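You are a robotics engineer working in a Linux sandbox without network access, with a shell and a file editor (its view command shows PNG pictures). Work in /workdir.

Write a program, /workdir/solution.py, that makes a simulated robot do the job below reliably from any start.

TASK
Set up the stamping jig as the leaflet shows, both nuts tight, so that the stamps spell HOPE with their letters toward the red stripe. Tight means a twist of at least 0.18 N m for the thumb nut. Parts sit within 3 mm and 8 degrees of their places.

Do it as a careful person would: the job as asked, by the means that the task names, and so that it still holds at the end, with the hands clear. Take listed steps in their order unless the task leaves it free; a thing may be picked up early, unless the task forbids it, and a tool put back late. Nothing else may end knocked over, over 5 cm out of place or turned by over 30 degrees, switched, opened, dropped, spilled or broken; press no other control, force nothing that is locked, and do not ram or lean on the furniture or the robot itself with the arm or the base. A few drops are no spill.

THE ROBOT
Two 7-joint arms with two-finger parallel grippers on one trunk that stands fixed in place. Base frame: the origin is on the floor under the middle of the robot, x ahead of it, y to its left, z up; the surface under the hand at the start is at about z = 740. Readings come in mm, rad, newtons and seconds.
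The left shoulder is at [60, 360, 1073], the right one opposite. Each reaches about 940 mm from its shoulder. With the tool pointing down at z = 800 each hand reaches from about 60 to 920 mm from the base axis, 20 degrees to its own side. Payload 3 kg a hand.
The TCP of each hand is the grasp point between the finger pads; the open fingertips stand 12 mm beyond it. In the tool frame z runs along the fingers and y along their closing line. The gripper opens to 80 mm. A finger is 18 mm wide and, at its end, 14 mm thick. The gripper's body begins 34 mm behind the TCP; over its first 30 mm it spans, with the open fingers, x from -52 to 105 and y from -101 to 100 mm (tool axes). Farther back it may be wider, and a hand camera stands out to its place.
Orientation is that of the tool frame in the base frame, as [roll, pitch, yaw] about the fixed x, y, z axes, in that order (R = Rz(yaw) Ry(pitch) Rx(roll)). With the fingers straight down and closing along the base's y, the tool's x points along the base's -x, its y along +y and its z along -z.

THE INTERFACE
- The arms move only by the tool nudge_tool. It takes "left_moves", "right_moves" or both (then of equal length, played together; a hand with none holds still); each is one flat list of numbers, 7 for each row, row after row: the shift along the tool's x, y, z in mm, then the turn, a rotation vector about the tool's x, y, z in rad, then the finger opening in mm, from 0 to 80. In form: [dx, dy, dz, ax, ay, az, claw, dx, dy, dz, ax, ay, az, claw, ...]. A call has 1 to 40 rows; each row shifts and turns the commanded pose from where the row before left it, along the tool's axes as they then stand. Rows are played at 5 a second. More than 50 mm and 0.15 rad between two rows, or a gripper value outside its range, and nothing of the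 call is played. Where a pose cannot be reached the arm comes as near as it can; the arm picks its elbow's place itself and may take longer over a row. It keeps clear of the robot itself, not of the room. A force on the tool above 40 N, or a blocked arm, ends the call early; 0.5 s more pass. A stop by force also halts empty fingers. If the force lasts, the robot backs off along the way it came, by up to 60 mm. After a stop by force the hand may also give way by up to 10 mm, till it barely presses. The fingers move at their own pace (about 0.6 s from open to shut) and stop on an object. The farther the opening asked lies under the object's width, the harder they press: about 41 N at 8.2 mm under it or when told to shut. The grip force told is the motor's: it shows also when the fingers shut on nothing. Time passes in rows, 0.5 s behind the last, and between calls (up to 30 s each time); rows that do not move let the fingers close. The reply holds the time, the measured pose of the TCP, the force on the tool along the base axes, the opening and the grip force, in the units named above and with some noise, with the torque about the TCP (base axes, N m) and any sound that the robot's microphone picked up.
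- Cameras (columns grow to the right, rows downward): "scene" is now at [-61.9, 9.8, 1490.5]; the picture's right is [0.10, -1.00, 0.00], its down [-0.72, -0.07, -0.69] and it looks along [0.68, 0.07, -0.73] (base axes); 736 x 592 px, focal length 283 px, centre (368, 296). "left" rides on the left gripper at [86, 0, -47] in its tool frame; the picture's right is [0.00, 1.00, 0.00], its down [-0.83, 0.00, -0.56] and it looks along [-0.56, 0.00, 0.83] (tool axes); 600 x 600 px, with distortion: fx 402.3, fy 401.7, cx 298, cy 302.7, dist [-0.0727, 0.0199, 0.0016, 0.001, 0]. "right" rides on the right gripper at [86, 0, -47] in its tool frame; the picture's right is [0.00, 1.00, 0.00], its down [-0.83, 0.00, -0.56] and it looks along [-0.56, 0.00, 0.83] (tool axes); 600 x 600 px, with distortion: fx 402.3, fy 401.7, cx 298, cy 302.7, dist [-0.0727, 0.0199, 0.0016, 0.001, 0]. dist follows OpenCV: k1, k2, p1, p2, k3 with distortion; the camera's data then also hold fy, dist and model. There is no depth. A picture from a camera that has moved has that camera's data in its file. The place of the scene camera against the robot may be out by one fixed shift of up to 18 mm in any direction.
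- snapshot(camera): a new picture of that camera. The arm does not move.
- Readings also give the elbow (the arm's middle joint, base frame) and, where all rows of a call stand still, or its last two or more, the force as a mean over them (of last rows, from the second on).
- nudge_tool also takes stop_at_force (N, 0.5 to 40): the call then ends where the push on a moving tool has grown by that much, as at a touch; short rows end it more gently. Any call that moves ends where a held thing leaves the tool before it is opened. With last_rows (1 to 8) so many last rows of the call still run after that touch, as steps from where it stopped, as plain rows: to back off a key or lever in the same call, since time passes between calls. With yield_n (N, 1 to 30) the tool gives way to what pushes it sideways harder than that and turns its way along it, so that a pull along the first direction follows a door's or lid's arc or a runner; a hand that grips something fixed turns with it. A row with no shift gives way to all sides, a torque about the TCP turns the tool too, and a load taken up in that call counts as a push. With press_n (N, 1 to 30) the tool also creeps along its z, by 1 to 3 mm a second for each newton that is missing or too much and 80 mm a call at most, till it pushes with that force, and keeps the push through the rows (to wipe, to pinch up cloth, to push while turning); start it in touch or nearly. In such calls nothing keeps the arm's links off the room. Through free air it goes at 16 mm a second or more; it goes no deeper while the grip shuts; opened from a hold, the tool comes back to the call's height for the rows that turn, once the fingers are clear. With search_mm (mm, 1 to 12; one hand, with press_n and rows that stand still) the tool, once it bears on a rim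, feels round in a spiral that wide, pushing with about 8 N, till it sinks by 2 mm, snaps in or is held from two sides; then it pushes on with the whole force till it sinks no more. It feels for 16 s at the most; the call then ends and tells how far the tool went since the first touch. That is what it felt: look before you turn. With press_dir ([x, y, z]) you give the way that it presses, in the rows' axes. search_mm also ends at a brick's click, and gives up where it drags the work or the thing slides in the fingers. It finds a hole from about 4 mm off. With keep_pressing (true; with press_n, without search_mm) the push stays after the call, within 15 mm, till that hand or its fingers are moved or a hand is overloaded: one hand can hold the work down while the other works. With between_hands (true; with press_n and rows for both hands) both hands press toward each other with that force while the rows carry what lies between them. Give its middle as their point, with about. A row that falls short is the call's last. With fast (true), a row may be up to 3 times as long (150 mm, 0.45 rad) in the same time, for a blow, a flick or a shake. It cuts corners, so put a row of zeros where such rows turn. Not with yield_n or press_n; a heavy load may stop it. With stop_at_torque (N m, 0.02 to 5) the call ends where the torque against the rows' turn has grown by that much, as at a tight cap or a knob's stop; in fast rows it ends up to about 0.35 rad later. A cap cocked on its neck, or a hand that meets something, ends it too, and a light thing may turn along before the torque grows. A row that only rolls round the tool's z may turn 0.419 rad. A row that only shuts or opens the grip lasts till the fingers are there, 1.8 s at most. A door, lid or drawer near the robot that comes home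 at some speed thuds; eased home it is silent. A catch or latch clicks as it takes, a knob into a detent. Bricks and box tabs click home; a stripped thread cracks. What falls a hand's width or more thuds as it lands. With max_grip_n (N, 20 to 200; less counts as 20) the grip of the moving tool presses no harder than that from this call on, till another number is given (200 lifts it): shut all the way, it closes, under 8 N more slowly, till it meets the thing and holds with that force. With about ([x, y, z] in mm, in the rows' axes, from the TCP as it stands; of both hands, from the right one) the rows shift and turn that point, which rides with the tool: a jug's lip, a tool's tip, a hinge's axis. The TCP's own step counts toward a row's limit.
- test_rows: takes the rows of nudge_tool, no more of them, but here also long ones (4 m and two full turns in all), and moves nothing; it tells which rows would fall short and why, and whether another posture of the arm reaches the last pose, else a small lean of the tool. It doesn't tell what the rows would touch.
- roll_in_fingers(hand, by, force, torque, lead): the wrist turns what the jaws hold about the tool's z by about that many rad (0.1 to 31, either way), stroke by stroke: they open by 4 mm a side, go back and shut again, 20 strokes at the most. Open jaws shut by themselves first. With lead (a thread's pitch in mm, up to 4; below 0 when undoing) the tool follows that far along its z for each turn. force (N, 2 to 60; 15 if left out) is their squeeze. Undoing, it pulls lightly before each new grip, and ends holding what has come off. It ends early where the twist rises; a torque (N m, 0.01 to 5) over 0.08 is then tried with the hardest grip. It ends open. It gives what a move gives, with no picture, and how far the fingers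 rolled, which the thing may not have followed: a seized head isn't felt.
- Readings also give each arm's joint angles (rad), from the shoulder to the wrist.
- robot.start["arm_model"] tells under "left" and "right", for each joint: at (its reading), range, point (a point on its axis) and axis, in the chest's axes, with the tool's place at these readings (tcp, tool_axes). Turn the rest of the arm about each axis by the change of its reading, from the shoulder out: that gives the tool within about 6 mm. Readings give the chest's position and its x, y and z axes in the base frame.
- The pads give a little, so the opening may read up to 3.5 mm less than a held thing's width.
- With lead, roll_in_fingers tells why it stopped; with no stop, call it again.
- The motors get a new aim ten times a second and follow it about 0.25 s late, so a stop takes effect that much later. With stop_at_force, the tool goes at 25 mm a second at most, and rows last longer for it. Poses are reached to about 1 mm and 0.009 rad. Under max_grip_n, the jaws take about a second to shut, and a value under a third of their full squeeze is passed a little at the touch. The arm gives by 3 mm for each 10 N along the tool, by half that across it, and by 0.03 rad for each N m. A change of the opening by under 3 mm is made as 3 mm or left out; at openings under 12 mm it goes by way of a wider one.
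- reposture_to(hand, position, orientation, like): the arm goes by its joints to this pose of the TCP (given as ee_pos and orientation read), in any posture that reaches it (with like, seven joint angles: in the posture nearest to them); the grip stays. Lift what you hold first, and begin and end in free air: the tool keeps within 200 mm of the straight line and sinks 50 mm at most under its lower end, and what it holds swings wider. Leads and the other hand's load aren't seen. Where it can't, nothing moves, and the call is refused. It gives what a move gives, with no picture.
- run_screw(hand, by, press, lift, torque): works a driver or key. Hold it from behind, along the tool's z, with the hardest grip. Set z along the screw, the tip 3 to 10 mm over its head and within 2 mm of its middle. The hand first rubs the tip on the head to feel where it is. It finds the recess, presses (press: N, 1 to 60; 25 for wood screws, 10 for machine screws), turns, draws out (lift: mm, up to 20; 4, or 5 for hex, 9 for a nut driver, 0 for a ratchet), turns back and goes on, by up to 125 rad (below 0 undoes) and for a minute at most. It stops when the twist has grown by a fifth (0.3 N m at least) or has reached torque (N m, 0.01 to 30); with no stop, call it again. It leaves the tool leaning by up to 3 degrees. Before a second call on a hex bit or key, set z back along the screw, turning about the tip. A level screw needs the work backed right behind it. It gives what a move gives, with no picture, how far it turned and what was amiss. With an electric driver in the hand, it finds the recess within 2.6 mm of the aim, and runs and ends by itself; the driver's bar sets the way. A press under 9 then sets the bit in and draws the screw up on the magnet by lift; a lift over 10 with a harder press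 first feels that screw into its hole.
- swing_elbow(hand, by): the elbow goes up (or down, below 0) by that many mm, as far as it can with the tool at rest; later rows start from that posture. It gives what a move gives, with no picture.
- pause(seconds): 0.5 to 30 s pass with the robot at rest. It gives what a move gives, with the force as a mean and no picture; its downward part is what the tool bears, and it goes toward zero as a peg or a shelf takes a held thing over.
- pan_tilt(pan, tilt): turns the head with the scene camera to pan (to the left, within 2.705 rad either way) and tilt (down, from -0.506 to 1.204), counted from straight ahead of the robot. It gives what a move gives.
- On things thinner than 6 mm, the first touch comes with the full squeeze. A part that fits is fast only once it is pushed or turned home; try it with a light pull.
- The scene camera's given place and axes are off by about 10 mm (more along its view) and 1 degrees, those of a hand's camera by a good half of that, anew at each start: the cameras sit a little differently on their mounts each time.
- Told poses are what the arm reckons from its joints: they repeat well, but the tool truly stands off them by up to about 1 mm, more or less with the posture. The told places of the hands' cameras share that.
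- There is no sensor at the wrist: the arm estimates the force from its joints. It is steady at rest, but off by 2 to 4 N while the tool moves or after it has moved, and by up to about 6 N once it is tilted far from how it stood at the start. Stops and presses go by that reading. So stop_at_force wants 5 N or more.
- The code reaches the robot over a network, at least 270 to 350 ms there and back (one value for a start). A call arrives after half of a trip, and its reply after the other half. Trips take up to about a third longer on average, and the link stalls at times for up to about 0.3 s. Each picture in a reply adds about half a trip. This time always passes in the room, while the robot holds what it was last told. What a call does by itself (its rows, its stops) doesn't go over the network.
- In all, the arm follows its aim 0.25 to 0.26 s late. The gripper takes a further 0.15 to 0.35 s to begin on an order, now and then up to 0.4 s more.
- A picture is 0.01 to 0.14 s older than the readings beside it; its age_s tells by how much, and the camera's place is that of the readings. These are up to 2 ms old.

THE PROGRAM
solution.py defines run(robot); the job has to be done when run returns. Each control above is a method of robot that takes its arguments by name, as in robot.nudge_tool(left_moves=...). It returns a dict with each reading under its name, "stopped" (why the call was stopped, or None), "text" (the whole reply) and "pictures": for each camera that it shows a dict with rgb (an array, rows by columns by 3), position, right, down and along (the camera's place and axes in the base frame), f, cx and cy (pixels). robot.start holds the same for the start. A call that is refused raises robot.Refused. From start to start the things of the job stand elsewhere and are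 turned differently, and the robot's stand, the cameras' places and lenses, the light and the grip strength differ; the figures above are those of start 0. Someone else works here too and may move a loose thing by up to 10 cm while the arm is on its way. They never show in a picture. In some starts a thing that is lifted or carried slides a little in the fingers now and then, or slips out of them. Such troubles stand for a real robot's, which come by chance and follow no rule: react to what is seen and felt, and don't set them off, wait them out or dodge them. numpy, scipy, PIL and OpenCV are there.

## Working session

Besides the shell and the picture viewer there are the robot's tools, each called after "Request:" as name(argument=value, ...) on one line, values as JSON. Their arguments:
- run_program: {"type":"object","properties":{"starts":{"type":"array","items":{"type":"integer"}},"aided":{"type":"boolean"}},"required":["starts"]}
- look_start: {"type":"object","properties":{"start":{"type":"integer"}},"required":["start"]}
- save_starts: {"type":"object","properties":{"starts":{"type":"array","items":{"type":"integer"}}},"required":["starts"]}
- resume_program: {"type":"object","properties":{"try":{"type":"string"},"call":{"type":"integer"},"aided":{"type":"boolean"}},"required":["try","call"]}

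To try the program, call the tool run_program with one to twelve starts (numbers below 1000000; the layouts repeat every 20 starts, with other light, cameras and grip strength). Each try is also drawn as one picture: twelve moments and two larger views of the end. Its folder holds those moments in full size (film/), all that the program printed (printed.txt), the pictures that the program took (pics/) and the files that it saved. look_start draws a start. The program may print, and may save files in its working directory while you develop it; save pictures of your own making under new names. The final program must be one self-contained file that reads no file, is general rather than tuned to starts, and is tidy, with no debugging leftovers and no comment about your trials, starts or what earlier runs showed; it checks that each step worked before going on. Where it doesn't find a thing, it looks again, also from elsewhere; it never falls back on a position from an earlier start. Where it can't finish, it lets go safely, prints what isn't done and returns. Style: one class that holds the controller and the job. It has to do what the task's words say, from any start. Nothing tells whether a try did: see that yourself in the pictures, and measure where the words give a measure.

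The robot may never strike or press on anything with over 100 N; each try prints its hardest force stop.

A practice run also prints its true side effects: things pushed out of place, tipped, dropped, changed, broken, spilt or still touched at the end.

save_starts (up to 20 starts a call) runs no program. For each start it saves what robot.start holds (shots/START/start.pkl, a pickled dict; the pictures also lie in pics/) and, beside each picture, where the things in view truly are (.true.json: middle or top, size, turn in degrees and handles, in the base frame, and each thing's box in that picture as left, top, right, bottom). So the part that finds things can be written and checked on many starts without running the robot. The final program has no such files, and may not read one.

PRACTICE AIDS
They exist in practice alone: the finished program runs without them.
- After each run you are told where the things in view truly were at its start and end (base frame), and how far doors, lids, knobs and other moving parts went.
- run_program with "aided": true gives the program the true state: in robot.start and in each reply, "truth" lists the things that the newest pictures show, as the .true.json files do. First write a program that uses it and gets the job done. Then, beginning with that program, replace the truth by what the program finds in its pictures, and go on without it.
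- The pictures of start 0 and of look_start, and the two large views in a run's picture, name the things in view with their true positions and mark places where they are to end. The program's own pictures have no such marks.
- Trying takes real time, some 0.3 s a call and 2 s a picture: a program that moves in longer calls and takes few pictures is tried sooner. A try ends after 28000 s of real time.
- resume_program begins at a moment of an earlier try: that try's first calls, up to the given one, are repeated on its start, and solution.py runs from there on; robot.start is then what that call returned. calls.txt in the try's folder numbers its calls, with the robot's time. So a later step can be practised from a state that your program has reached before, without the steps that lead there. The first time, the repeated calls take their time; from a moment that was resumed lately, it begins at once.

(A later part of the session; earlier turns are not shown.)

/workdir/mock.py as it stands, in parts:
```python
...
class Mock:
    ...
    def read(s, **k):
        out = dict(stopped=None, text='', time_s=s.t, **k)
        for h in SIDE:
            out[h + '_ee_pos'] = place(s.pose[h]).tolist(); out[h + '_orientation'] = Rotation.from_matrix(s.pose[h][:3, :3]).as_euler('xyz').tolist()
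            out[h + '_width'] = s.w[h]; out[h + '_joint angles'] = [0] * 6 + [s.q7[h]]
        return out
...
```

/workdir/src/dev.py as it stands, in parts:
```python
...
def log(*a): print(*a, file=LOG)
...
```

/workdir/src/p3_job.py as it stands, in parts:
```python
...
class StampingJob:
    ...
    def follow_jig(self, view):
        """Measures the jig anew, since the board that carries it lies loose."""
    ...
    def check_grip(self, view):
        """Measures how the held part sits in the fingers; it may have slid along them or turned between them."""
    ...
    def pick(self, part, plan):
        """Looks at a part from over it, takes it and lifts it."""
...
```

Request:
run_program(starts=[20,24,28,29,30,31,32,33,35,36,38,39], aided=true)

```text
start 20: the program ran to its end; ended at 919 s after 302 calls; force stops 0; side effects: none; picture: runs/022_start20/film.png
truly, at the start (base frame, mm): brass name plate middle [612.0, 240.0, 760.0], turned -90.0 degrees; stamp guide middle [570.0, 100.0, 759.0], turned -88.0 degrees; blue letter stamp middle [702.0, -155.0, 785.0], turned -90.0 degrees; yellow letter stamp middle [702.0, -75.0, 785.0], turned -90.0 degrees; green letter stamp middle [702.0, -195.0, 785.0], turned -90.0 degrees; orange letter stamp middle [702.0, -115.0, 785.0], turned -90.0 degrees; thumb nut middle [767.0, -203.0, 756.0], turned 167.0 degrees; thumb nut middle [649.0, -223.0, 756.0], turned 60.0 degrees; stamping jig middle [637.0, 50.0, 777.0], turned -90.0 degrees; brown job board middle [667.0, 50.0, 755.0], turned -90.0 degrees; stamping jig leaflet middle [921.0, 135.0, 873.0], turned -97.0 degrees; wax tin middle [612.0, -560.0, 748.0], turned -90.0 degrees; pendant box middle [522.0, -560.0, 749.0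], turned -86.0 degrees; teal mailer left inner wall middle [432.0, -586.0, 741.0], turned to -0.0 degrees (shut 90.0, open 0.0); teal mailer left wall top middle [432.0, -615.0, 741.0], turned to -0.0 degrees (shut 90.0, open 0.0); teal mailer left back ear middle [509.0, -653.0, 741.0], turned to 0.0 degrees (shut 90.0, open 0.0)
truly, at the end (base frame, mm): brass name plate middle [636.0, 49.0, 778.0], turned -90.0 degrees; stamp guide middle [638.0, 51.0, 788.0], turned -90.0 degrees; blue letter stamp middle [638.0, 81.0, 814.0], turned -90.0 degrees; yellow letter stamp middle [638.0, 61.0, 814.0], turned -90.0 degrees; green letter stamp middle [638.0, 41.0, 814.0], turned -90.0 degrees; orange letter stamp middle [638.0, 21.0, 814.0], turned -90.0 degrees; thumb nut middle [637.0, 110.0, 805.0], turned 121.0 degrees; thumb nut middle [637.0, -10.0, 805.0], turned 71.0 degrees; pendant box middle [522.0, -560.0, 749.0], turned -86.0 degrees; teal mailer left inner wall middle [432.0, -586.0, 741.0], turned to -0.0 degrees (shut 90.0, open 0.0); teal mailer left wall top middle [432.0, -615.0, 741.0], turned to -0.0 degrees (shut 90.0, open 0.0); wax tin middle [612.0, -560.0, 748.0], turned -90.0 degrees; teal mailer left outer wall middle [432.0, -645.0, 741.0], turned to -0.0 degrees (shut 90.0, open 0.0); teal mailer left front ear middle [356.0, -653.0, 741.0], turned to -0.0 degrees (shut 90.0, open 0.0); teal mailer left back ear middle [509.0, -653.0, 741.0], turned to 0.0 degrees (shut 90.0, open 0.0); teal mailer left lid wing middle [587.0, -664.0, 741.0], turned to 0.0 degrees (shut 90.0, open 0.0)
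truly, parts that move: teal mailer left inner wall turns from 90 (shut) to 0 (open) degrees: -0 at the start, -0 to -0 on the way, -0 at the end; teal mailer left wall top turns from 90 (shut) to 0 (open) degrees: -0 at the start, -0 to -0 on the way, -0 at the end; teal mailer left back ear turns from 90 (shut) to 0 (open) degrees: 0 at the start, 0 to 0 on the way, 0 at the end; teal mailer left lid wing turns from 90 (shut) to 0 (open) degrees: 0 at the start, 0 to 0 on the way, 0 at the end; teal mailer left outer wall turns from 90 (shut) to 0 (open) degrees: -0 at the start, -0 to -0 on the way, -0 at the end; teal mailer left front ear turns from 90 (shut) to 0 (open) degrees: -0 at the start, -0 to -0 on the way, -0 at the end
the guide cannot be reached
the guide slipped out of the fingers
The jig is set up and spells HOPE.

start 24: the program ran to its end; ended at 1234 s after 408 calls; force stops 0; side effects: none; picture: runs/022_start24/film.png
truly, at the start (base frame, mm): brass name plate middle [612.0, 240.0, 760.0], turned -90.0 degrees; stamp guide middle [682.0, 240.0, 759.0], turned -90.0 degrees; blue letter stamp middle [702.0, -155.0, 785.0], turned -90.0 degrees; yellow letter stamp middle [702.0, -75.0, 785.0], turned -90.0 degrees; green letter stamp middle [702.0, -195.0, 785.0], turned -90.0 degrees; orange letter stamp middle [702.0, -115.0, 785.0], turned -90.0 degrees; thumb nut middle [785.0, -104.0, 751.0], turned 70.0 degrees; thumb nut middle [786.0, -218.0, 749.0], turned -69.0 degrees; stamping jig middle [637.0, 50.0, 777.0], turned -90.0 degrees; brown job board middle [667.0, 50.0, 755.0], turned -90.0 degrees
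truly, at the end (base frame, mm): brass name plate middle [635.0, 50.0, 778.0], turned -90.0 degrees; stamp guide middle [635.0, 50.0, 788.0], turned -90.0 degrees; blue letter stamp middle [635.0, 80.0, 814.0], turned -90.0 degrees; yellow letter stamp middle [635.0, 60.0, 814.0], turned -90.0 degrees; green letter stamp middle [635.0, 40.0, 814.0], turned -90.0 degrees; orange letter stamp middle [635.0, 20.0, 814.0], turned -90.0 degrees; thumb nut middle [635.0, 110.0, 805.0], turned -35.0 degrees; thumb nut middle [635.0, -10.0, 805.0], turned -45.0 degrees; pendant box middle [522.0, -560.0, 749.0], turned -86.0 degrees; teal mailer left inner wall middle [432.0, -586.0, 741.0], turned to -0.0 degrees (shut 90.0, open 0.0); teal mailer left wall top middle [432.0, -615.0, 741.0], turned to -0.0 degrees (shut 90.0, open 0.0); wax tin middle [612.0, -560.0, 748.0], turned -90.0 degrees; teal mailer left outer wall middle [432.0, -645.0, 741.0], turned to -0.0 degrees (shut 90.0, open 0.0); teal mailer left front ear middle [356.0, -653.0, 741.0], turned to -0.0 degrees (shut 90.0, open 0.0); teal mailer left back ear middle [509.0, -653.0, 741.0], turned to 0.0 degrees (shut 90.0, open 0.0); teal mailer left lid wing middle [587.0, -664.0, 741.0], turned to 0.0 degrees (shut 90.0, open 0.0)
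truly, parts that move: teal mailer left inner wall turns from 90 (shut) to 0 (open) degrees: -0 at the start, -0 to -0 on the way, -0 at the end; teal mailer left wall top turns from 90 (shut) to 0 (open) degrees: -0 at the start, -0 to -0 on the way, -0 at the end; teal mailer left outer wall turns from 90 (shut) to 0 (open) degrees: -0 at the start, -0 to -0 on the way, -0 at the end; teal mailer left front ear turns from 90 (shut) to 0 (open) degrees: -0 at the start, -0 to -0 on the way, -0 at the end; teal mailer left back ear turns from 90 (shut) to 0 (open) degrees: 0 at the start, 0 to 0 on the way, 0 at the end; teal mailer left lid wing turns from 90 (shut) to 0 (open) degrees: 0 at the start, 0 to 0 on the way, 0 at the end
the nut slipped out of the fingers
the stamp slipped out of the fingers
the stamp has not stayed in its seat
The jig is set up and spells HOPE.

start 28: the program ran to its end; ended at 956 s after 314 calls; force stops 0; side effects: none; picture: runs/022_start28/film.png
truly, at the start (base frame, mm): brass name plate middle [712.0, 240.0, 760.0], turned -90.0 degrees; stamp guide middle [782.0, 240.0, 759.0], turned -90.0 degrees; blue letter stamp middle [802.0, -155.0, 785.0], turned -90.0 degrees; yellow letter stamp middle [802.0, -75.0, 785.0], turned -90.0 degrees; green letter stamp middle [802.0, -195.0, 785.0], turned -90.0 degrees; orange letter stamp middle [802.0, -115.0, 785.0], turned -90.0 degrees; thumb nut middle [887.0, -139.0, 749.0], turned -21.0 degrees; thumb nut middle [665.0, 16.0, 756.0], turned -23.0 degrees; stamping jig middle [737.0, 50.0, 777.0], turned -90.0 degrees; brown job board middle [767.0, 50.0, 755.0], turned -90.0 degrees; pendant box middle [622.0, -560.0, 749.0], turned -86.0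 degrees
truly, at the end (base frame, mm): stamp guide middle [739.0, 50.0, 788.0], turned -90.0 degrees; blue letter stamp middle [802.0, -154.0, 785.0], turned -90.0 degrees; yellow letter stamp middle [802.0, -74.0, 785.0], turned -90.0 degrees; green letter stamp middle [802.0, -194.0, 785.0], turned -90.0 degrees; orange letter stamp middle [802.0, -114.0, 785.0], turned -90.0 degrees; thumb nut middle [739.0, -10.0, 805.0], turned 34.0 degrees; teal mailer left inner wall middle [532.0, -586.0, 741.0], turned to -0.0 degrees (shut 90.0, open 0.0); teal mailer left wall top middle [532.0, -615.0, 741.0], turned to -0.0 degrees (shut 90.0, open 0.0); pendant box middle [622.0, -560.0, 749.0], turned -86.0 degrees; teal mailer left front ear middle [456.0, -653.0, 741.0], turned to -0.0 degrees (shut 90.0, open 0.0); teal mailer left outer wall middle [532.0, -645.0, 741.0], turned to -0.0 degrees (shut 90.0, open 0.0); teal mailer left back ear middle [609.0, -653.0, 741.0], turned to 0.0 degrees (shut 90.0, open 0.0); wax tin middle [712.0, -560.0, 748.0], turned -90.0 degrees
truly, parts that move: teal mailer left inner wall turns from 90 (shut) to 0 (open) degrees: -0 at the start, -0 to -0 on the way, -0 at the end; teal mailer left wall top turns from 90 (shut) to 0 (open) degrees: -0 at the start, -0 to -0 on the way, -0 at the end; teal mailer left front ear turns from 90 (shut) to 0 (open) degrees: -0 at the start, -0 to -0 on the way, -0 at the end; teal mailer left outer wall turns from 90 (shut) to 0 (open) degrees: -0 at the start, -0 to -0 on the way, -0 at the end; teal mailer left back ear turns from 90 (shut) to 0 (open) degrees: 0 at the start, 0 to 0 on the way, 0 at the end
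the nut cannot be reached
the nut cannot be reached
the nut cannot be reached
the nut cannot be reached
the nut cannot be reached
the nut cannot be reached
the nut cannot be reached
the nut cannot be reached
the nut cannot be reached
the nut cannot be reached
the nut cannot be reached
the nut cannot be reached
Not done: screw on a nut, set the stamps, check the word

start 29: the program ran to its end; ended at 2018 s after 677 calls; force stops 0; side effects: none; picture: runs/022_start29/film.png
truly, at the start (base frame, mm): brass name plate middle [662.0, 190.0, 760.0], turned -90.0 degrees; stamp guide middle [732.0, 190.0, 759.0], turned -90.0 degrees; blue letter stamp middle [752.0, -205.0, 785.0], turned -90.0 degrees; yellow letter stamp middle [752.0, -125.0, 785.0], turned -90.0 degrees; green letter stamp middle [752.0, -245.0, 785.0], turned -90.0 degrees; orange letter stamp middle [752.0, -165.0, 785.0], turned -90.0 degrees; thumb nut middle [619.0, 150.0, 756.0], turned 153.0 degrees; thumb nut middle [824.0, -192.0, 756.0], turned -160.0 degrees; stamping jig middle [687.0, 0.0, 777.0], turned -90.0 degrees; brown job board middle [717.0, 0.0, 755.0], turned -90.0 degrees; stamping jig leaflet middle [978.0, -2.0, 873.0], turned -87.0 degrees
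truly, at the end (base frame, mm): brass name plate middle [688.0, -1.0, 778.0], turned -90.0 degrees; stamp guide middle [687.0, -1.0, 788.0], turned -90.0 degrees; blue letter stamp middle [752.0, -205.0, 785.0], turned -90.0 degrees; yellow letter stamp middle [752.0, -125.0, 785.0], turned -90.0 degrees; green letter stamp middle [752.0, -245.0, 785.0], turned -90.0 degrees; orange letter stamp middle [752.0, -165.0, 785.0], turned -90.0 degrees; thumb nut middle [687.0, 60.0, 805.0], turned 138.0 degrees; thumb nut middle [841.0, -194.0, 753.0], turned -90.0 degrees; teal mailer left inner wall middle [482.0, -636.0, 741.0], turned to -0.0 degrees (shut 90.0, open 0.0); pendant box middle [572.0, -610.0, 749.0], turned -86.0 degrees; teal mailer left wall top middle [482.0, -665.0, 741.0], turned to -0.0 degrees (shut 90.0, open 0.0); teal mailer left outer wall middle [482.0, -695.0, 741.0], turned to -0.0 degrees (shut 90.0, open 0.0); wax tin middle [662.0, -610.0, 748.0], turned -90.0 degrees; teal mailer left back ear middle [559.0, -703.0, 741.0], turned to 0.0 degrees (shut 90.0, open 0.0)
truly, parts that move: teal mailer left inner wall turns from 90 (shut) to 0 (open) degrees: -0 at the start, -0 to -0 on the way, -0 at the end; teal mailer left wall top turns from 90 (shut) to 0 (open) degrees: -0 at the start, -0 to -0 on the way, -0 at the end; teal mailer left outer wall turns from 90 (shut) to 0 (open) degrees: -0 at the start, -0 to -0 on the way, -0 at the end; teal mailer left front ear turns from 90 (shut) to 0 (open) degrees: -0 at the start, -0 to -0 on the way, -0 at the end; teal mailer left back ear turns from 90 (shut) to 0 (open) degrees: 0 at the start, 0 to 0 on the way, 0 at the end; teal mailer left lid wing turns from 90 (shut) to 0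 (open) degrees: 0 at the start, 0 to 0 on the way, 0 at the end
the nut is not where it was
the nut is not seen well in the fingers
the nut was put back
no nut is in sight
no nut is in sight
no nut is in sight
no nut is in sight
no nut is in sight
no nut is in sight
no nut is in sight
no nut is in sight
no nut is in sight
no nut is in sight
Not done: screw on a nut, set the stamps, check the word

start 30: the program ran to its end; ended at 1637 s after 548 calls; force stops 0; side effects: none; picture: runs/022_start30/film.png
truly, at the start (base frame, mm): brass name plate middle [662.0, 240.0, 760.0], turned -90.0 degrees; stamp guide middle [732.0, 240.0, 759.0], turned -90.0 degrees; blue letter stamp middle [752.0, -155.0, 785.0], turned -90.0 degrees; yellow letter stamp middle [752.0, -75.0, 785.0], turned -90.0 degrees; green letter stamp middle [752.0, -195.0, 785.0], turned -90.0 degrees; orange letter stamp middle [752.0, -115.0, 785.0], turned -90.0 degrees; thumb nut middle [837.0, -146.0, 749.0], turned 67.0 degrees; thumb nut middle [619.0, -23.0, 756.0], turned 146.0 degrees; stamping jig middle [687.0, 50.0, 777.0], turned -90.0 degrees; brown job board middle [717.0, 50.0, 755.0], turned -90.0 degrees; pendant box middle [572.0, -560.0, 749.0], turned -86.0 degrees; wax tin middle [662.0, -560.0, 748.0], turned -90.0 degrees
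truly, at the end (base frame, mm): stamp guide middle [685.0, 51.0, 788.0], turned -90.0 degrees; blue letter stamp middle [686.0, 81.0, 814.0], turned -90.0 degrees; yellow letter stamp middle [686.0, 61.0, 814.0], turned -90.0 degrees; green letter stamp middle [686.0, 41.0, 814.0], turned -90.0 degrees; orange letter stamp middle [686.0, 21.0, 814.0], turned -90.0 degrees; thumb nut middle [685.0, 110.0, 805.0], turned 89.0 degrees; thumb nut middle [685.0, -10.0, 805.0], turned 166.0 degrees; teal mailer left inner wall middle [482.0, -586.0, 741.0], turned to -0.0 degrees (shut 90.0, open 0.0); pendant box middle [572.0, -560.0, 749.0], turned -86.0 degrees; teal mailer left wall top middle [482.0, -615.0, 741.0], turned to -0.0 degrees (shut 90.0, open 0.0); teal mailer left outer wall middle [482.0, -645.0, 741.0], turned to -0.0 degrees (shut 90.0, open 0.0); teal mailer left front ear middle [406.0, -653.0, 741.0], turned to -0.0 degrees (shut 90.0, open 0.0); wax tin middle [662.0, -560.0, 748.0], turned -90.0 degrees; teal mailer left back ear middle [559.0, -653.0, 741.0], turned to 0.0 degrees (shut 90.0, open 0.0); teal mailer left lid wing middle [637.0, -664.0, 741.0], turned to 0.0 degrees (shut 90.0, open 0.0)
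truly, parts that move: teal mailer left inner wall turns from 90 (shut) to 0 (open) degrees: -0 at the start, -0 to -0 on the way, -0 at the end; teal mailer left wall top turns from 90 (shut) to 0 (open) degrees: -0 at the start, -0 to -0 on the way, -0 at the end; teal mailer left outer wall turns from 90 (shut) to 0 (open) degrees: -0 at the start, -0 to -0 on the way, -0 at the end; teal mailer left front ear turns from 90 (shut) to 0 (open) degrees: -0 at the start, -0 to -0 on the way, -0 at the end; teal mailer left back ear turns from 90 (shut) to 0 (open) degrees: 0 at the start, 0 to 0 on the way, 0 at the end; teal mailer left lid wing turns from 90 (shut) to 0 (open) degrees: 0 at the start, 0 to 0 on the way, 0 at the end
the plate slipped out of the fingers
the plate slipped out of the fingers
the nut slipped out of the fingers
the nut is not where it was
the nut is not where it was
the nut slipped out of the fingers
the nut slipped out of the fingers
The jig is set up and spells HOPE.

start 31: the program ran to its end; ended at 1028 s after 315 calls; force stops 0; side effects: none; picture: runs/022_start31/film.png
truly, at the start (base frame, mm): brass name plate middle [712.0, 290.0, 760.0], turned -90.0 degrees; stamp guide middle [782.0, 290.0, 759.0], turned -90.0 degrees; blue letter stamp middle [802.0, -105.0, 785.0], turned -90.0 degrees; yellow letter stamp middle [802.0, -25.0, 785.0], turned -90.0 degrees; green letter stamp middle [802.0, -145.0, 785.0], turned -90.0 degrees; orange letter stamp middle [802.0, -65.0, 785.0], turned -90.0 degrees; thumb nut middle [738.0, -179.0, 756.0], turned 70.0 degrees; thumb nut middle [706.0, -36.0, 756.0], turned 124.0 degrees; pendant box middle [622.0, -510.0, 749.0], turned -86.0 degrees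; wax tin middle [712.0, -510.0, 748.0], turned -90.0 degrees; stamping jig middle [737.0, 100.0, 777.0], turned -90.0 degrees; teal mailer left inner wall middle [532.0, -536.0, 741.0], turned to -0.0 degrees (shut 90.0, open 0.0); teal mailer left wall top middle [532.0, -565.0, 741.0], turned to -0.0 degrees (shut 90.0, open 0.0); brown job board middle [767.0, 100.0, 755.0], turned -90.0 degrees; teal mailer left back ear middle [609.0, -603.0, 741.0], turned to 0.0 degrees (shut 90.0, open 0.0); teal mailer left outer wall middle [532.0, -595.0, 741.0], turned to -0.0 degrees (shut 90.0, open 0.0)
truly, at the end (base frame, mm): stamp guide middle [737.0, 100.0, 788.0], turned 90.0 degrees; blue letter stamp middle [737.0, 130.0, 814.0], turned -90.0 degrees; yellow letter stamp middle [737.0, 110.0, 814.0], turned -91.0 degrees; green letter stamp middle [737.0, 90.0, 814.0], turned -91.0 degrees; orange letter stamp middle [737.0, 70.0, 814.0], turned -90.0 degrees; thumb nut middle [737.0, 160.0, 805.0], turned 75.0 degrees; thumb nut middle [737.0, 40.0, 805.0], turned 168.0 degrees; teal mailer left inner wall middle [532.0, -536.0, 741.0], turned to -0.0 degrees (shut 90.0, open 0.0); teal mailer left wall top middle [532.0, -565.0, 741.0], turned to -0.0 degrees (shut 90.0, open 0.0); teal mailer left front ear middle [456.0, -603.0, 741.0], turned to -0.0 degrees (shut 90.0, open 0.0); pendant box middle [622.0, -510.0, 749.0], turned -86.0 degrees; teal mailer left outer wall middle [532.0, -595.0, 741.0], turned to -0.0 degrees (shut 90.0, open 0.0); teal mailer left back ear middle [609.0, -603.0, 741.0], turned to 0.0 degrees (shut 90.0, open 0.0); wax tin middle [712.0, -510.0, 748.0], turned -90.0 degrees; teal mailer front wall middle [455.0, -710.0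, 741.0], turned to 0.0 degrees (shut 90.0, open 0.0); teal mailer middle [532.0, -710.0, 741.0], turned -90.0 degrees
truly, parts that move: teal mailer left inner wall turns from 90 (shut) to 0 (open) degrees: -0 at the start, -0 to -0 on the way, -0 at the end; teal mailer left wall top turns from 90 (shut) to 0 (open) degrees: -0 at the start, -0 to -0 on the way, -0 at the end; teal mailer left back ear turns from 90 (shut) to 0 (open) degrees: 0 at the start, 0 to 0 on the way, 0 at the end; teal mailer left outer wall turns from 90 (shut) to 0 (open) degrees: -0 at the start, -0 to -0 on the way, -0 at the end; teal mailer left lid wing turns from 90 (shut) to 0 (open) degrees: 0 at the start, 0 to 0 on the way, 0 at the end; teal mailer left front ear turns from 90 (shut) to 0 (open) degrees: -0 at the start, -0 to -0 on the way, -0 at the end; teal mailer front wall turns from 90 (shut) to 0 (open) degrees: 0 at the start, 0 to 0 on the way, 0 at the end
the guide slipped out of the fingers
The jig is set up and spells HOPE.

start 32: the program ran to its end; ended at 977 s after 301 calls; force stops 0; side effects: none; picture: runs/022_start32/film.png
truly, at the start (base frame, mm): brass name plate middle [662.0, 290.0, 760.0], turned -90.0 degrees; stamp guide middle [615.0, 169.0, 759.0], turned -88.0 degrees; blue letter stamp middle [752.0, -105.0, 785.0], turned -90.0 degrees; yellow letter stamp middle [752.0, -25.0, 785.0], turned -90.0 degrees; green letter stamp middle [752.0, -145.0, 785.0], turned -90.0 degrees; orange letter stamp middle [752.0, -65.0, 785.0], turned -90.0 degrees; thumb nut middle [838.0, -143.0, 749.0], turned -144.0 degrees; thumb nut middle [706.0, -155.0, 756.0], turned 28.0 degrees; stamping jig middle [687.0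, 100.0, 777.0], turned -90.0 degrees; brown job board middle [717.0, 100.0, 755.0], turned -90.0 degrees
truly, at the end (base frame, mm): stamp guide middle [686.0, 101.0, 788.0], turned -90.0 degrees; blue letter stamp middle [686.0, 131.0, 814.0], turned -90.0 degrees; yellow letter stamp middle [686.0, 111.0, 814.0], turned -90.0 degrees; green letter stamp middle [687.0, 91.0, 814.0], turned -90.0 degrees; orange letter stamp middle [686.0, 71.0, 814.0], turned -90.0 degrees; thumb nut middle [687.0, 160.0, 805.0], turned 163.0 degrees; thumb nut middle [686.0, 40.0, 805.0], turned -51.0 degrees; teal mailer left inner wall middle [482.0, -536.0, 741.0], turned to -0.0 degrees (shut 90.0, open 0.0); pendant box middle [572.0, -510.0, 749.0], turned -86.0 degrees; teal mailer left wall top middle [482.0, -565.0, 741.0], turned to -0.0 degrees (shut 90.0, open 0.0); teal mailer left front ear middle [406.0, -603.0, 741.0], turned to -0.0 degrees (shut 90.0, open 0.0); teal mailer left outer wall middle [482.0, -595.0, 741.0], turned to -0.0 degrees (shut 90.0, open 0.0); teal mailer left back ear middle [559.0, -603.0, 741.0], turned to 0.0 degrees (shut 90.0, open 0.0); wax tin middle [662.0, -510.0, 748.0], turned -90.0 degrees; teal mailer left lid wing middle [637.0, -614.0, 741.0], turned to 0.0 degrees (shut 90.0, open 0.0); teal mailer front wall middle [405.0, -710.0, 741.0], turned to 0.0 degrees (shut 90.0, open 0.0)
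truly, parts that move: teal mailer left inner wall turns from 90 (shut) to 0 (open) degrees: -0 at the start, -0 to -0 on the way, -0 at the end; teal mailer left wall top turns from 90 (shut) to 0 (open) degrees: -0 at the start, -0 to -0 on the way, -0 at the end; teal mailer left front ear turns from 90 (shut) to 0 (open) degrees: -0 at the start, -0 to -0 on the way, -0 at the end; teal mailer left outer wall turns from 90 (shut) to 0 (open) degrees: -0 at the start, -0 to -0 on the way, -0 at the end; teal mailer left back ear turns from 90 (shut) to 0 (open) degrees: 0 at the start, 0 to 0 on the way, 0 at the end; teal mailer left lid wing turns from 90 (shut) to 0 (open) degrees: 0 at the start, 0 to 0 on the way, 0 at the end; teal mailer front wall turns from 90 (shut) to 0 (open) degrees: 0 at the start, 0 to 0 on the way, 0 at the end
The jig is set up and spells HOPE.

start 33: the program ran to its end; ended at 831 s after 269 calls; force stops 0; side effects: none; picture: runs/022_start33/film.png
truly, at the start (base frame, mm): brass name plate middle [662.0, 240.0, 760.0], turned -90.0 degrees; stamp guide middle [596.0, 188.0, 757.0], turned 71.0 degrees; blue letter stamp middle [752.0, -155.0, 785.0], turned -90.0 degrees; yellow letter stamp middle [752.0, -75.0, 785.0], turned -90.0 degrees; green letter stamp middle [752.0, -195.0, 785.0], turned -90.0 degrees; orange letter stamp middle [752.0, -115.0, 785.0], turned -90.0 degrees; thumb nut middle [710.0, -197.0, 756.0], turned 95.0 degrees; thumb nut middle [608.0, -181.0, 756.0], turned -17.0 degrees; stamping jig middle [687.0, 50.0, 777.0], turned -90.0 degrees; pendant box middle [572.0, -560.0, 749.0], turned -86.0 degrees; wax tin middle [662.0, -560.0, 748.0], turned -90.0 degrees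; brown job board middle [717.0, 50.0, 755.0], turned -90.0 degrees; teal mailer left inner wall middle [482.0, -586.0, 741.0], turned to -0.0 degrees (shut 90.0, open 0.0)
truly, at the end (base frame, mm): brass name plate middle [687.0, 49.0, 778.0], turned -91.0 degrees; stamp guide middle [688.0, 50.0, 788.0], turned 90.0 degrees; blue letter stamp middle [688.0, 80.0, 814.0], turned -90.0 degrees; yellow letter stamp middle [688.0, 61.0, 814.0], turned -90.0 degrees; green letter stamp middle [688.0, 40.0, 814.0], turned -90.0 degrees; orange letter stamp middle [688.0, 20.0, 814.0], turned -90.0 degrees; thumb nut middle [687.0, -10.0, 805.0], turned -2.0 degrees; thumb nut middle [688.0, 110.0, 805.0], turned -27.0 degrees; teal mailer left inner wall middle [482.0, -586.0, 741.0], turned to -0.0 degrees (shut 90.0, open 0.0); pendant box middle [572.0, -560.0, 749.0], turned -86.0 degrees; teal mailer left wall top middle [482.0, -615.0, 741.0], turned to -0.0 degrees (shut 90.0, open 0.0); teal mailer left outer wall middle [482.0, -645.0, 741.0], turned to -0.0 degrees (shut 90.0, open 0.0); teal mailer left front ear middle [406.0, -653.0, 741.0], turned to -0.0 degrees (shut 90.0, open 0.0); wax tin middle [662.0, -560.0, 748.0], turned -90.0 degrees; teal mailer left back ear middle [559.0, -653.0, 741.0], turned to 0.0 degrees (shut 90.0, open 0.0); teal mailer left lid wing middle [637.0, -664.0, 741.0], turned to 0.0 degrees (shut 90.0, open 0.0)
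truly, parts that move: teal mailer left inner wall turns from 90 (shut) to 0 (open) degrees: -0 at the start, -0 to -0 on the way, -0 at the end; teal mailer left wall top turns from 90 (shut) to 0 (open) degrees: -0 at the start, -0 to -0 on the way, -0 at the end; teal mailer left front ear turns from 90 (shut) to 0 (open) degrees: -0 at the start, -0 to -0 on the way, -0 at the end; teal mailer left outer wall turns from 90 (shut) to 0 (open) degrees: -0 at the start, -0 to -0 on the way, -0 at the end; teal mailer left back ear turns from 90 (shut) to 0 (open) degrees: 0 at the start, 0 to 0 on the way, 0 at the end; teal mailer left lid wing turns from 90 (shut) to 0 (open) degrees: 0 at the start, 0 to 0 on the way, 0 at the end
The jig is set up and spells HOPE.

start 35: the program ran to its end; ended at 1352 s after 384 calls; force stops 0; side effects: none; picture: runs/022_start35/film.png
truly, at the start (base frame, mm): brass name plate middle [562.0, 290.0, 760.0], turned -90.0 degrees; stamp guide middle [632.0, 290.0, 759.0], turned -90.0 degrees; blue letter stamp middle [652.0, -105.0, 785.0], turned -90.0 degrees; yellow letter stamp middle [652.0, -25.0, 785.0], turned -90.0 degrees; green letter stamp middle [652.0, -145.0, 785.0], turned -90.0 degrees; orange letter stamp middle [652.0, -65.0, 785.0], turned -90.0 degrees; thumb nut middle [497.0, 80.0, 749.0], turned 6.0 degrees; thumb nut middle [611.0, -123.0, 756.0], turned -19.0 degrees; stamping jig middle [587.0, 100.0, 777.0], turned -90.0 degrees; brown job board middle [617.0, 100.0, 755.0], turned -90.0 degrees; wax tin middle [562.0, -510.0, 748.0], turned -90.0 degrees; stamping jig leaflet middle [865.0, 44.0, 873.0], turned -94.0 degrees; pendant box middle [472.0, -510.0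, 749.0], turned -86.0 degrees
truly, at the end (base frame, mm): brass name plate middle [586.0, 100.0, 778.0], turned -90.0 degrees; stamp guide middle [585.0, 100.0, 788.0], turned -90.0 degrees; blue letter stamp middle [585.0, 130.0, 814.0], turned -90.0 degrees; yellow letter stamp middle [615.0, -59.0, 755.0], turned 152.0 degrees; green letter stamp middle [652.0, -145.0, 785.0], turned -90.0 degrees; orange letter stamp middle [652.0, -65.0, 785.0], turned -90.0 degrees; thumb nut middle [586.0, 160.0, 805.0], turned 9.0 degrees; thumb nut middle [585.0, 40.0, 805.0], turned -111.0 degrees; pendant box middle [472.0, -510.0, 749.0], turned -86.0 degrees; teal mailer left inner wall middle [382.0, -536.0, 741.0], turned to -0.0 degrees (shut 90.0, open 0.0); teal mailer left wall top middle [382.0, -565.0, 741.0], turned to -0.0 degrees (shut 90.0, open 0.0); wax tin middle [562.0, -510.0, 748.0], turned -90.0 degrees; teal mailer left outer wall middle [382.0, -595.0, 741.0], turned to -0.0 degrees (shut 90.0, open 0.0); teal mailer left back ear middle [459.0, -603.0, 741.0], turned to 0.0 degrees (shut 90.0, open 0.0); teal mailer left front ear middle [306.0, -603.0, 741.0], turned to -0.0 degrees (shut 90.0, open 0.0); teal mailer left lid wing middle [537.0, -614.0, 741.0], turned to 0.0 degrees (shut 90.0, open 0.0)
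truly, parts that move: teal mailer left inner wall turns from 90 (shut) to 0 (open) degrees: -0 at the start, -0 to -0 on the way, -0 at the end; teal mailer left wall top turns from 90 (shut) to 0 (open) degrees: -0 at the start, -0 to -0 on the way, -0 at the end; teal mailer left outer wall turns from 90 (shut) to 0 (open) degrees: -0 at the start, -0 to -0 on the way, -0 at the end; teal mailer left back ear turns from 90 (shut) to 0 (open) degrees: 0 at the start, 0 to 0 on the way, 0 at the end; teal mailer left lid wing turns from 90 (shut) to 0 (open) degrees: 0 at the start, 0 to 0 on the way, 0 at the end; teal mailer left front ear turns from 90 (shut) to 0 (open) degrees: -0 at the start, -0 to -0 on the way, -0 at the end
the stamp slipped out of the fingers
the stamp slipped out of the fingers
the stamp cannot be reached
the stamp cannot be reached
the stamp cannot be reached
the stamp cannot be reached
the stamp cannot be reached
the stamp cannot be reached
the stamp cannot be reached
the stamp cannot be reached
the stamp cannot be reached
the stamp cannot be reached
Not done: set the stamps, check the word

start 36: the program ran to its end; ended at 1051 s after 318 calls; force stops 0; side effects: none; picture: runs/022_start36/film.png
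truly, at the start (base frame, mm): brass name plate middle [562.0, 290.0, 760.0], turned -90.0 degrees; stamp guide middle [631.0, 275.0, 759.0], turned 97.0 degrees; blue letter stamp middle [652.0, -105.0, 785.0], turned -90.0 degrees; yellow letter stamp middle [652.0, -25.0, 785.0], turned -90.0 degrees; green letter stamp middle [652.0, -145.0, 785.0], turned -90.0 degrees; orange letter stamp middle [652.0, -65.0, 785.0], turned -90.0 degrees; thumb nut middle [697.0, -53.0, 756.0], turned -145.0 degrees; thumb nut middle [497.0, -105.0, 750.0], turned -105.0 degrees; wax tin middle [562.0, -510.0, 748.0], turned -90.0 degrees; stamping jig middle [587.0, 100.0, 777.0], turned -90.0 degrees; pendant box middle [472.0, -510.0, 749.0], turned -86.0 degrees; brown job board middle [617.0, 100.0, 755.0], turned -90.0 degrees; stamping jig leaflet middle [880.0, 171.0, 873.0], turned -92.0 degrees; teal mailer left inner wall middle [382.0, -536.0, 741.0], turned to -0.0 degrees (shut 90.0, open 0.0); teal mailer left lid wing middle [537.0, -614.0, 741.0], turned to 0.0 degrees (shut 90.0, open 0.0); teal mailer left back ear middle [459.0, -603.0, 741.0], turned to 0.0 degrees (shut 90.0, open 0.0)
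truly, at the end (base frame, mm): stamp guide middle [586.0, 99.0, 788.0], turned 90.0 degrees; blue letter stamp middle [586.0, 129.0, 814.0], turned -90.0 degrees; yellow letter stamp middle [586.0, 109.0, 814.0], turned -90.0 degrees; green letter stamp middle [586.0, 89.0, 814.0], turned -90.0 degrees; orange letter stamp middle [586.0, 69.0, 814.0], turned -90.0 degrees; thumb nut middle [586.0, 40.0, 805.0], turned -106.0 degrees; thumb nut middle [586.0, 160.0, 805.0], turned -52.0 degrees; pendant box middle [472.0, -510.0, 749.0], turned -86.0 degrees; teal mailer left inner wall middle [382.0, -536.0, 741.0], turned to -0.0 degrees (shut 90.0, open 0.0); wax tin middle [562.0, -510.0, 748.0], turned -90.0 degrees; teal mailer left wall top middle [382.0, -565.0, 741.0], turned to -0.0 degrees (shut 90.0, open 0.0); teal mailer left outer wall middle [382.0, -595.0, 741.0], turned to -0.0 degrees (shut 90.0, open 0.0); teal mailer left back ear middle [459.0, -603.0, 741.0], turned to 0.0 degrees (shut 90.0, open 0.0); teal mailer left front ear middle [305.0, -603.0, 741.0], turned to -0.0 degrees (shut 90.0, open 0.0); teal mailer left lid wing middle [537.0, -614.0, 741.0], turned to 0.0 degrees (shut 90.0, open 0.0); teal mailer middle [382.0, -710.0, 741.0], turned -90.0 degrees
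truly, parts that move: teal mailer left inner wall turns from 90 (shut) to 0 (open) degrees: -0 at the start, -0 to -0 on the way, -0 at the end; teal mailer left lid wing turns from 90 (shut) to 0 (open) degrees: 0 at the start, 0 to 0 on the way, 0 at the end; teal mailer left back ear turns from 90 (shut) to 0 (open) degrees: 0 at the start, 0 to 0 on the way, 0 at the end; teal mailer left wall top turns from 90 (shut) to 0 (open) degrees: -0 at the start, -0 to -0 on the way, -0 at the end; teal mailer left outer wall turns from 90 (shut) to 0 (open) degrees: -0 at the start, -0 to -0 on the way, -0 at the end; teal mailer left front ear turns from 90 (shut) to 0 (open) degrees: -0 at the start, -0 to -0 on the way, -0 at the end
The jig is set up and spells HOPE.

start 38: the program ran to its end; ended at 1079 s after 361 calls; force stops 0; side effects: none; picture: runs/022_start38/film.png
truly, at the start (base frame, mm): brass name plate middle [712.0, 140.0, 760.0], turned -90.0 degrees; stamp guide middle [782.0, 140.0, 759.0], turned -90.0 degrees; blue letter stamp middle [802.0, -255.0, 785.0], turned -90.0 degrees; yellow letter stamp middle [802.0, -175.0, 785.0], turned -90.0 degrees; green letter stamp middle [802.0, -295.0, 785.0], turned -90.0 degrees; orange letter stamp middle [802.0, -215.0, 785.0], turned -90.0 degrees; thumb nut middle [663.0, -307.0, 756.0], turned -117.0 degrees; thumb nut middle [868.0, -303.0, 756.0], turned 98.0 degrees; stamping jig middle [737.0, -50.0, 777.0], turned -90.0 degrees; brown job board middle [767.0, -50.0, 755.0], turned -90.0 degrees; pendant box middle [622.0, -660.0, 749.0], turned -86.0 degrees
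truly, at the end (base frame, mm): stamp guide middle [734.0, -49.0, 788.0], turned -90.0 degrees; blue letter stamp middle [735.0, -19.0, 814.0], turned -90.0 degrees; yellow letter stamp middle [734.0, -40.0, 814.0], turned -90.0 degrees; green letter stamp middle [734.0, -60.0, 814.0], turned -90.0 degrees; orange letter stamp middle [734.0, -79.0, 814.0], turned 90.0 degrees; thumb nut middle [734.0, -110.0, 805.0], turned -128.0 degrees; thumb nut middle [735.0, 10.0, 805.0], turned 2.0 degrees; teal mailer left inner wall middle [532.0, -686.0, 741.0], turned to -0.0 degrees (shut 90.0, open 0.0); pendant box middle [622.0, -660.0, 749.0], turned -86.0 degrees; teal mailer left wall top middle [532.0, -715.0, 741.0], turned to -0.0 degrees (shut 90.0, open 0.0)
truly, parts that move: teal mailer left inner wall turns from 90 (shut) to 0 (open) degrees: -0 at the start, -0 to -0 on the way, -0 at the end; teal mailer left wall top turns from 90 (shut) to 0 (open) degrees: -0 at the start, -0 to -0 on the way, -0 at the end; teal mailer left back ear turns from 90 (shut) to 0 (open) degrees: 0 at the start, 0 to 0 on the way, 0 at the end
the nut slipped out of the fingers
the stamp slipped out of the fingers
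the stamp slipped out of the fingers
the stamp has not stayed in its seat
The jig is set up and spells HOPE.

start 39: the program ran to its end; ended at 1250 s after 320 calls; force stops 0; side effects: none; picture: runs/022_start39/film.png
truly, at the start (base frame, mm): brass name plate middle [562.0, 190.0, 760.0], turned -90.0 degrees; stamp guide middle [632.0, 190.0, 759.0], turned -90.0 degrees; blue letter stamp middle [652.0, -205.0, 785.0], turned -90.0 degrees; yellow letter stamp middle [652.0, -125.0, 785.0], turned -90.0 degrees; green letter stamp middle [652.0, -245.0, 785.0], turned -90.0 degrees; orange letter stamp middle [652.0, -165.0, 785.0], turned -90.0 degrees; thumb nut middle [569.0, -243.0, 756.0], turned 177.0 degrees; thumb nut middle [497.0, -235.0, 750.0], turned 87.0 degrees; stamping jig middle [587.0, 0.0, 777.0], turned -90.0 degrees; brown job board middle [617.0, 0.0, 755.0], turned -90.0 degrees; pendant box middle [472.0, -610.0, 749.0], turned -86.0 degrees; wax tin middle [562.0, -610.0, 748.0], turned -90.0 degrees; stamping jig leaflet middle [884.0, 55.0, 873.0], turned -85.0 degrees; teal mailer left inner wall middle [382.0, -636.0, 741.0], turned to -0.0 degrees (shut 90.0, open 0.0)
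truly, at the end (base frame, mm): brass name plate middle [587.0, -1.0, 778.0], turned -90.0 degrees; stamp guide middle [587.0, -1.0, 788.0], turned -90.0 degrees; blue letter stamp middle [587.0, 29.0, 814.0], turned -90.0 degrees; yellow letter stamp middle [587.0, 9.0, 814.0], turned -91.0 degrees; green letter stamp middle [587.0, -11.0, 814.0], turned -91.0 degrees; orange letter stamp middle [587.0, -31.0, 814.0], turned -91.0 degrees; thumb nut middle [586.0, -61.0, 805.0], turned -148.0 degrees; thumb nut middle [587.0, 59.0, 805.0], turned 100.0 degrees; pendant box middle [472.0, -610.0, 749.0], turned -86.0 degrees; teal mailer left inner wall middle [382.0, -636.0, 741.0], turned to -0.0 degrees (shut 90.0, open 0.0); wax tin middle [562.0, -610.0, 748.0], turned -90.0 degrees; teal mailer left wall top middle [382.0, -665.0, 741.0], turned to -0.0 degrees (shut 90.0, open 0.0); teal mailer left outer wall middle [382.0, -695.0, 741.0], turned to -0.0 degrees (shut 90.0, open 0.0); teal mailer left back ear middle [459.0, -703.0, 741.0], turned to 0.0 degrees (shut 90.0, open 0.0); teal mailer left front ear middle [306.0, -703.0, 741.0], turned to -0.0 degrees (shut 90.0, open 0.0); teal mailer left lid wing middle [537.0, -714.0, 741.0], turned to 0.0 degrees (shut 90.0, open 0.0)
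truly, parts that move: teal mailer left inner wall turns from 90 (shut) to 0 (open) degrees: -0 at the start, -0 to -0 on the way, -0 at the end; teal mailer left wall top turns from 90 (shut) to 0 (open) degrees: -0 at the start, -0 to -0 on the way, -0 at the end; teal mailer left outer wall turns from 90 (shut) to 0 (open) degrees: -0 at the start, -0 to -0 on the way, -0 at the end; teal mailer left back ear turns from 90 (shut) to 0 (open) degrees: 0 at the start, 0 to 0 on the way, 0 at the end; teal mailer left front ear turns from 90 (shut) to 0 (open) degrees: -0 at the start, -0 to -0 on the way, -0 at the end; teal mailer left lid wing turns from 90 (shut) to 0 (open) degrees: 0 at the start, 0 to 0 on the way, 0 at the end
the nut is not where it was
The jig is set up and spells HOPE.
```

```bash
cd /workdir && cat > sm.py <<'EOF'
import sys,glob,re
for d in sorted(glob.glob(f'/workdir/runs/{sys.argv[1]}*'),key=lambda d:int(d.split('start')[1])):
    L=open(d+'/log.txt').read().split('\n'); ev=[]; n=0; lows=None; last=None
    for i,l in enumerate(L):
        s=l.strip(); m=re.match(r'#(\d+) ',s)
        if m: n=int(m[1])
        if s.startswith('> pick('): m=re.match(r'> pick\((\w+)<.*plan\[(\w)',s); ev.append('|'+m[1][:1]+m[1][5:6]*m[1].startswith('stamp')+m[2])
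        if s.startswith('> insert'): lows=0
        if s.startswith('> lower_to') and lows is not None: lows+=1
        if s.startswith(('< insert','! insert')):
            if lows>1: ev.append(f'PROBE{lows}#{n}')
            lows=None
        if s.startswith('> move_aside'): ev.append('aside')
        if s.startswith('! '):
            t=s.split(': ',1)[1]
            if (t,n)!=last: ev.append(f'!!#{n} '+t.replace('the ','').replace(' out of fingers',''))
            last=(t,n)
        if ' roll_' in s:
            r=re.search(r"rolled': ([\d.]+)",s); ev.append(f"r{float(r[1]):.0f}"+('T' if 'rose to' in s else 'S'+re.search(r'about ([\d.]+)',s)[1] if 'about' in s else ''))
        if s.startswith('Traceback'): ev.append('TRACE')
        if 'OUTOFREACH' in s: ev.append(f'OOR#{n}')
        if s.startswith('letters'): ev.append('L'+''.join(re.findall(r"'(\w)'",s))+re.search(r'(\d\.\d\d)',s)[1])
    T='\n'.join(L); jf=[float(x) for x in re.findall(r'< follow_jig.*found (\S+)',T)]; gf=[float(x) for x in re.findall(r'< check_grip.*?found (\S+)',T)]
    print(d.split('/')[-1][4:],' '.join(ev)[:520],f'jig{min(jf or [1]):.2f} grip{min(gf or [1]):.2f}')
EOF
python sm.py 022
```

```text
start20 LOEHP0.90 |pl aside !!#66 guide cannot be reached |gr !!#92 guide slipped |gr |nr r19 r17T r0T |nr r18 r17T r0T |sHr |sOr |sPr |sEr LHOPE0.90 jig0.55 grip0.64
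start24 LOEHP0.90 |pl |gl aside |nr |nr r19 r17T r0T aside |nr |nr !!#224 nut slipped |nr r19 r16T r4 |sHr !!#289 stamp slipped |sHr |sOr |sPr |sEr !!#394 stamp has not stayed in its seat LHOPE0.90 jig0.59 grip0.74
start28 LOEHP0.89 |pl |gl |nr PROBE3#136 r19 r16T r0T aside !!#157 nut cannot be reached aside !!#172 nut cannot be reached aside !!#186 nut cannot be reached aside !!#200 nut cannot be reached aside !!#214 nut cannot be reached aside !!#228 nut cannot be reached aside !!#242 nut cannot be reached aside !!#256 nut cannot be reached aside !!#270 nut cannot be reached aside !!#284 nut cannot be reached aside !!#298 nut cannot be reached aside !!#312 nut cannot be reached jig0.58 grip0.64
start29 LOEHP0.89 |pl |gl |nr !!#88 nut is not where it was aside |nr !!#96 nut is not seen well in fingers !!#102 nut was put back |nl r18 r17T r0T !!#207 no nut is in sight !!#259 no nut is in sight !!#311 no nut is in sight !!#363 no nut is in sight !!#415 no nut is in sight !!#467 no nut is in sight !!#519 no nut is in sight !!#571 no nut is in sight !!#623 no nut is in sight !!#675 no nut is in sight jig0.71 grip0.77
start30 LOEHP0.89 |pl !!#50 plate slipped |pl !!#72 plate slipped |pl |gl |nr r19 r17T r4 aside |nr !!#197 nut slipped aside |nr |nr !!#230 nut is not where it was aside |nr !!#248 nut is not where it was aside |nr !!#274 nut slipped |nr !!#393 nut slipped PROBE9#393 |nl r18 r17T r4 |sHr |sOr |sPr |sEr LHOPE0.87 jig0.57 grip0.33
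start31 LOEHP0.89 |pl |gl !!#74 guide slipped |gl |nr r18 r17T r0T aside |nr |nl r18 r17T r4 |sHr |sOr |sPr |sEr LHOPE0.91 jig0.57 grip0.56
start32 LOEHP0.89 |pl |gl |nr r19 r16T r4 aside |nr |nl r18 r18 r1T r4 |sHr |sOr |sPr |sEr LHOPE0.68 jig0.56 grip0.48
start33 LOEHP0.90 |pl |gl |nr r19 r16T r1T |nr r18 r17T r4 |sHr |sOr |sPr |sEr LHOPE0.90 jig0.67 grip0.65
start35 LOEHP0.89 |pl |gl |nr r19 r17 r16 r1T r4 aside |nr |nr r18 r18 r11T r4 |sHr |sOr !!#238 stamp slipped |sOr !!#262 stamp slipped aside !!#274 stamp cannot be reached aside !!#286 stamp cannot be reached aside !!#298 stamp cannot be reached aside !!#310 stamp cannot be reached aside !!#322 stamp cannot be reached aside !!#334 stamp cannot be reached aside !!#346 stamp cannot be reached aside !!#358 stamp cannot be reached aside !!#370 stamp cannot be reached aside !!#382 stamp cannot be reached jig0.58 grip0.70
start36 LOEHP0.89 |pl |gl aside |nl |nr r19 r18 r9 r0T r4 aside |nr |nr r18 r17T r4 |sHr |sOr |sPr |sEr LHOPE0.90 jig0.63 grip0.71
start38 LOEHP0.90 |pl |gl |nr r19 r16T r4 aside |nr !!#144 nut slipped aside |nr |nr r18 r16T r4 |sHr |sOr |sPr |sEr !!#292 stamp slipped |sEr !!#310 stamp slipped |sEr !!#341 stamp has not stayed in its seat LHOPE0.69 jig0.55 grip0.71
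start39 LOEHP0.88 |pl |gl |nr PROBE2#108 r19 r19 r16 r16 r4 aside |nr !!#145 nut is not where it was aside |nr |nr r19 r19 r11 r14 r4 |sHr |sOr |sPr |sEr LHOPE0.90 jig0.76 grip0.68
```

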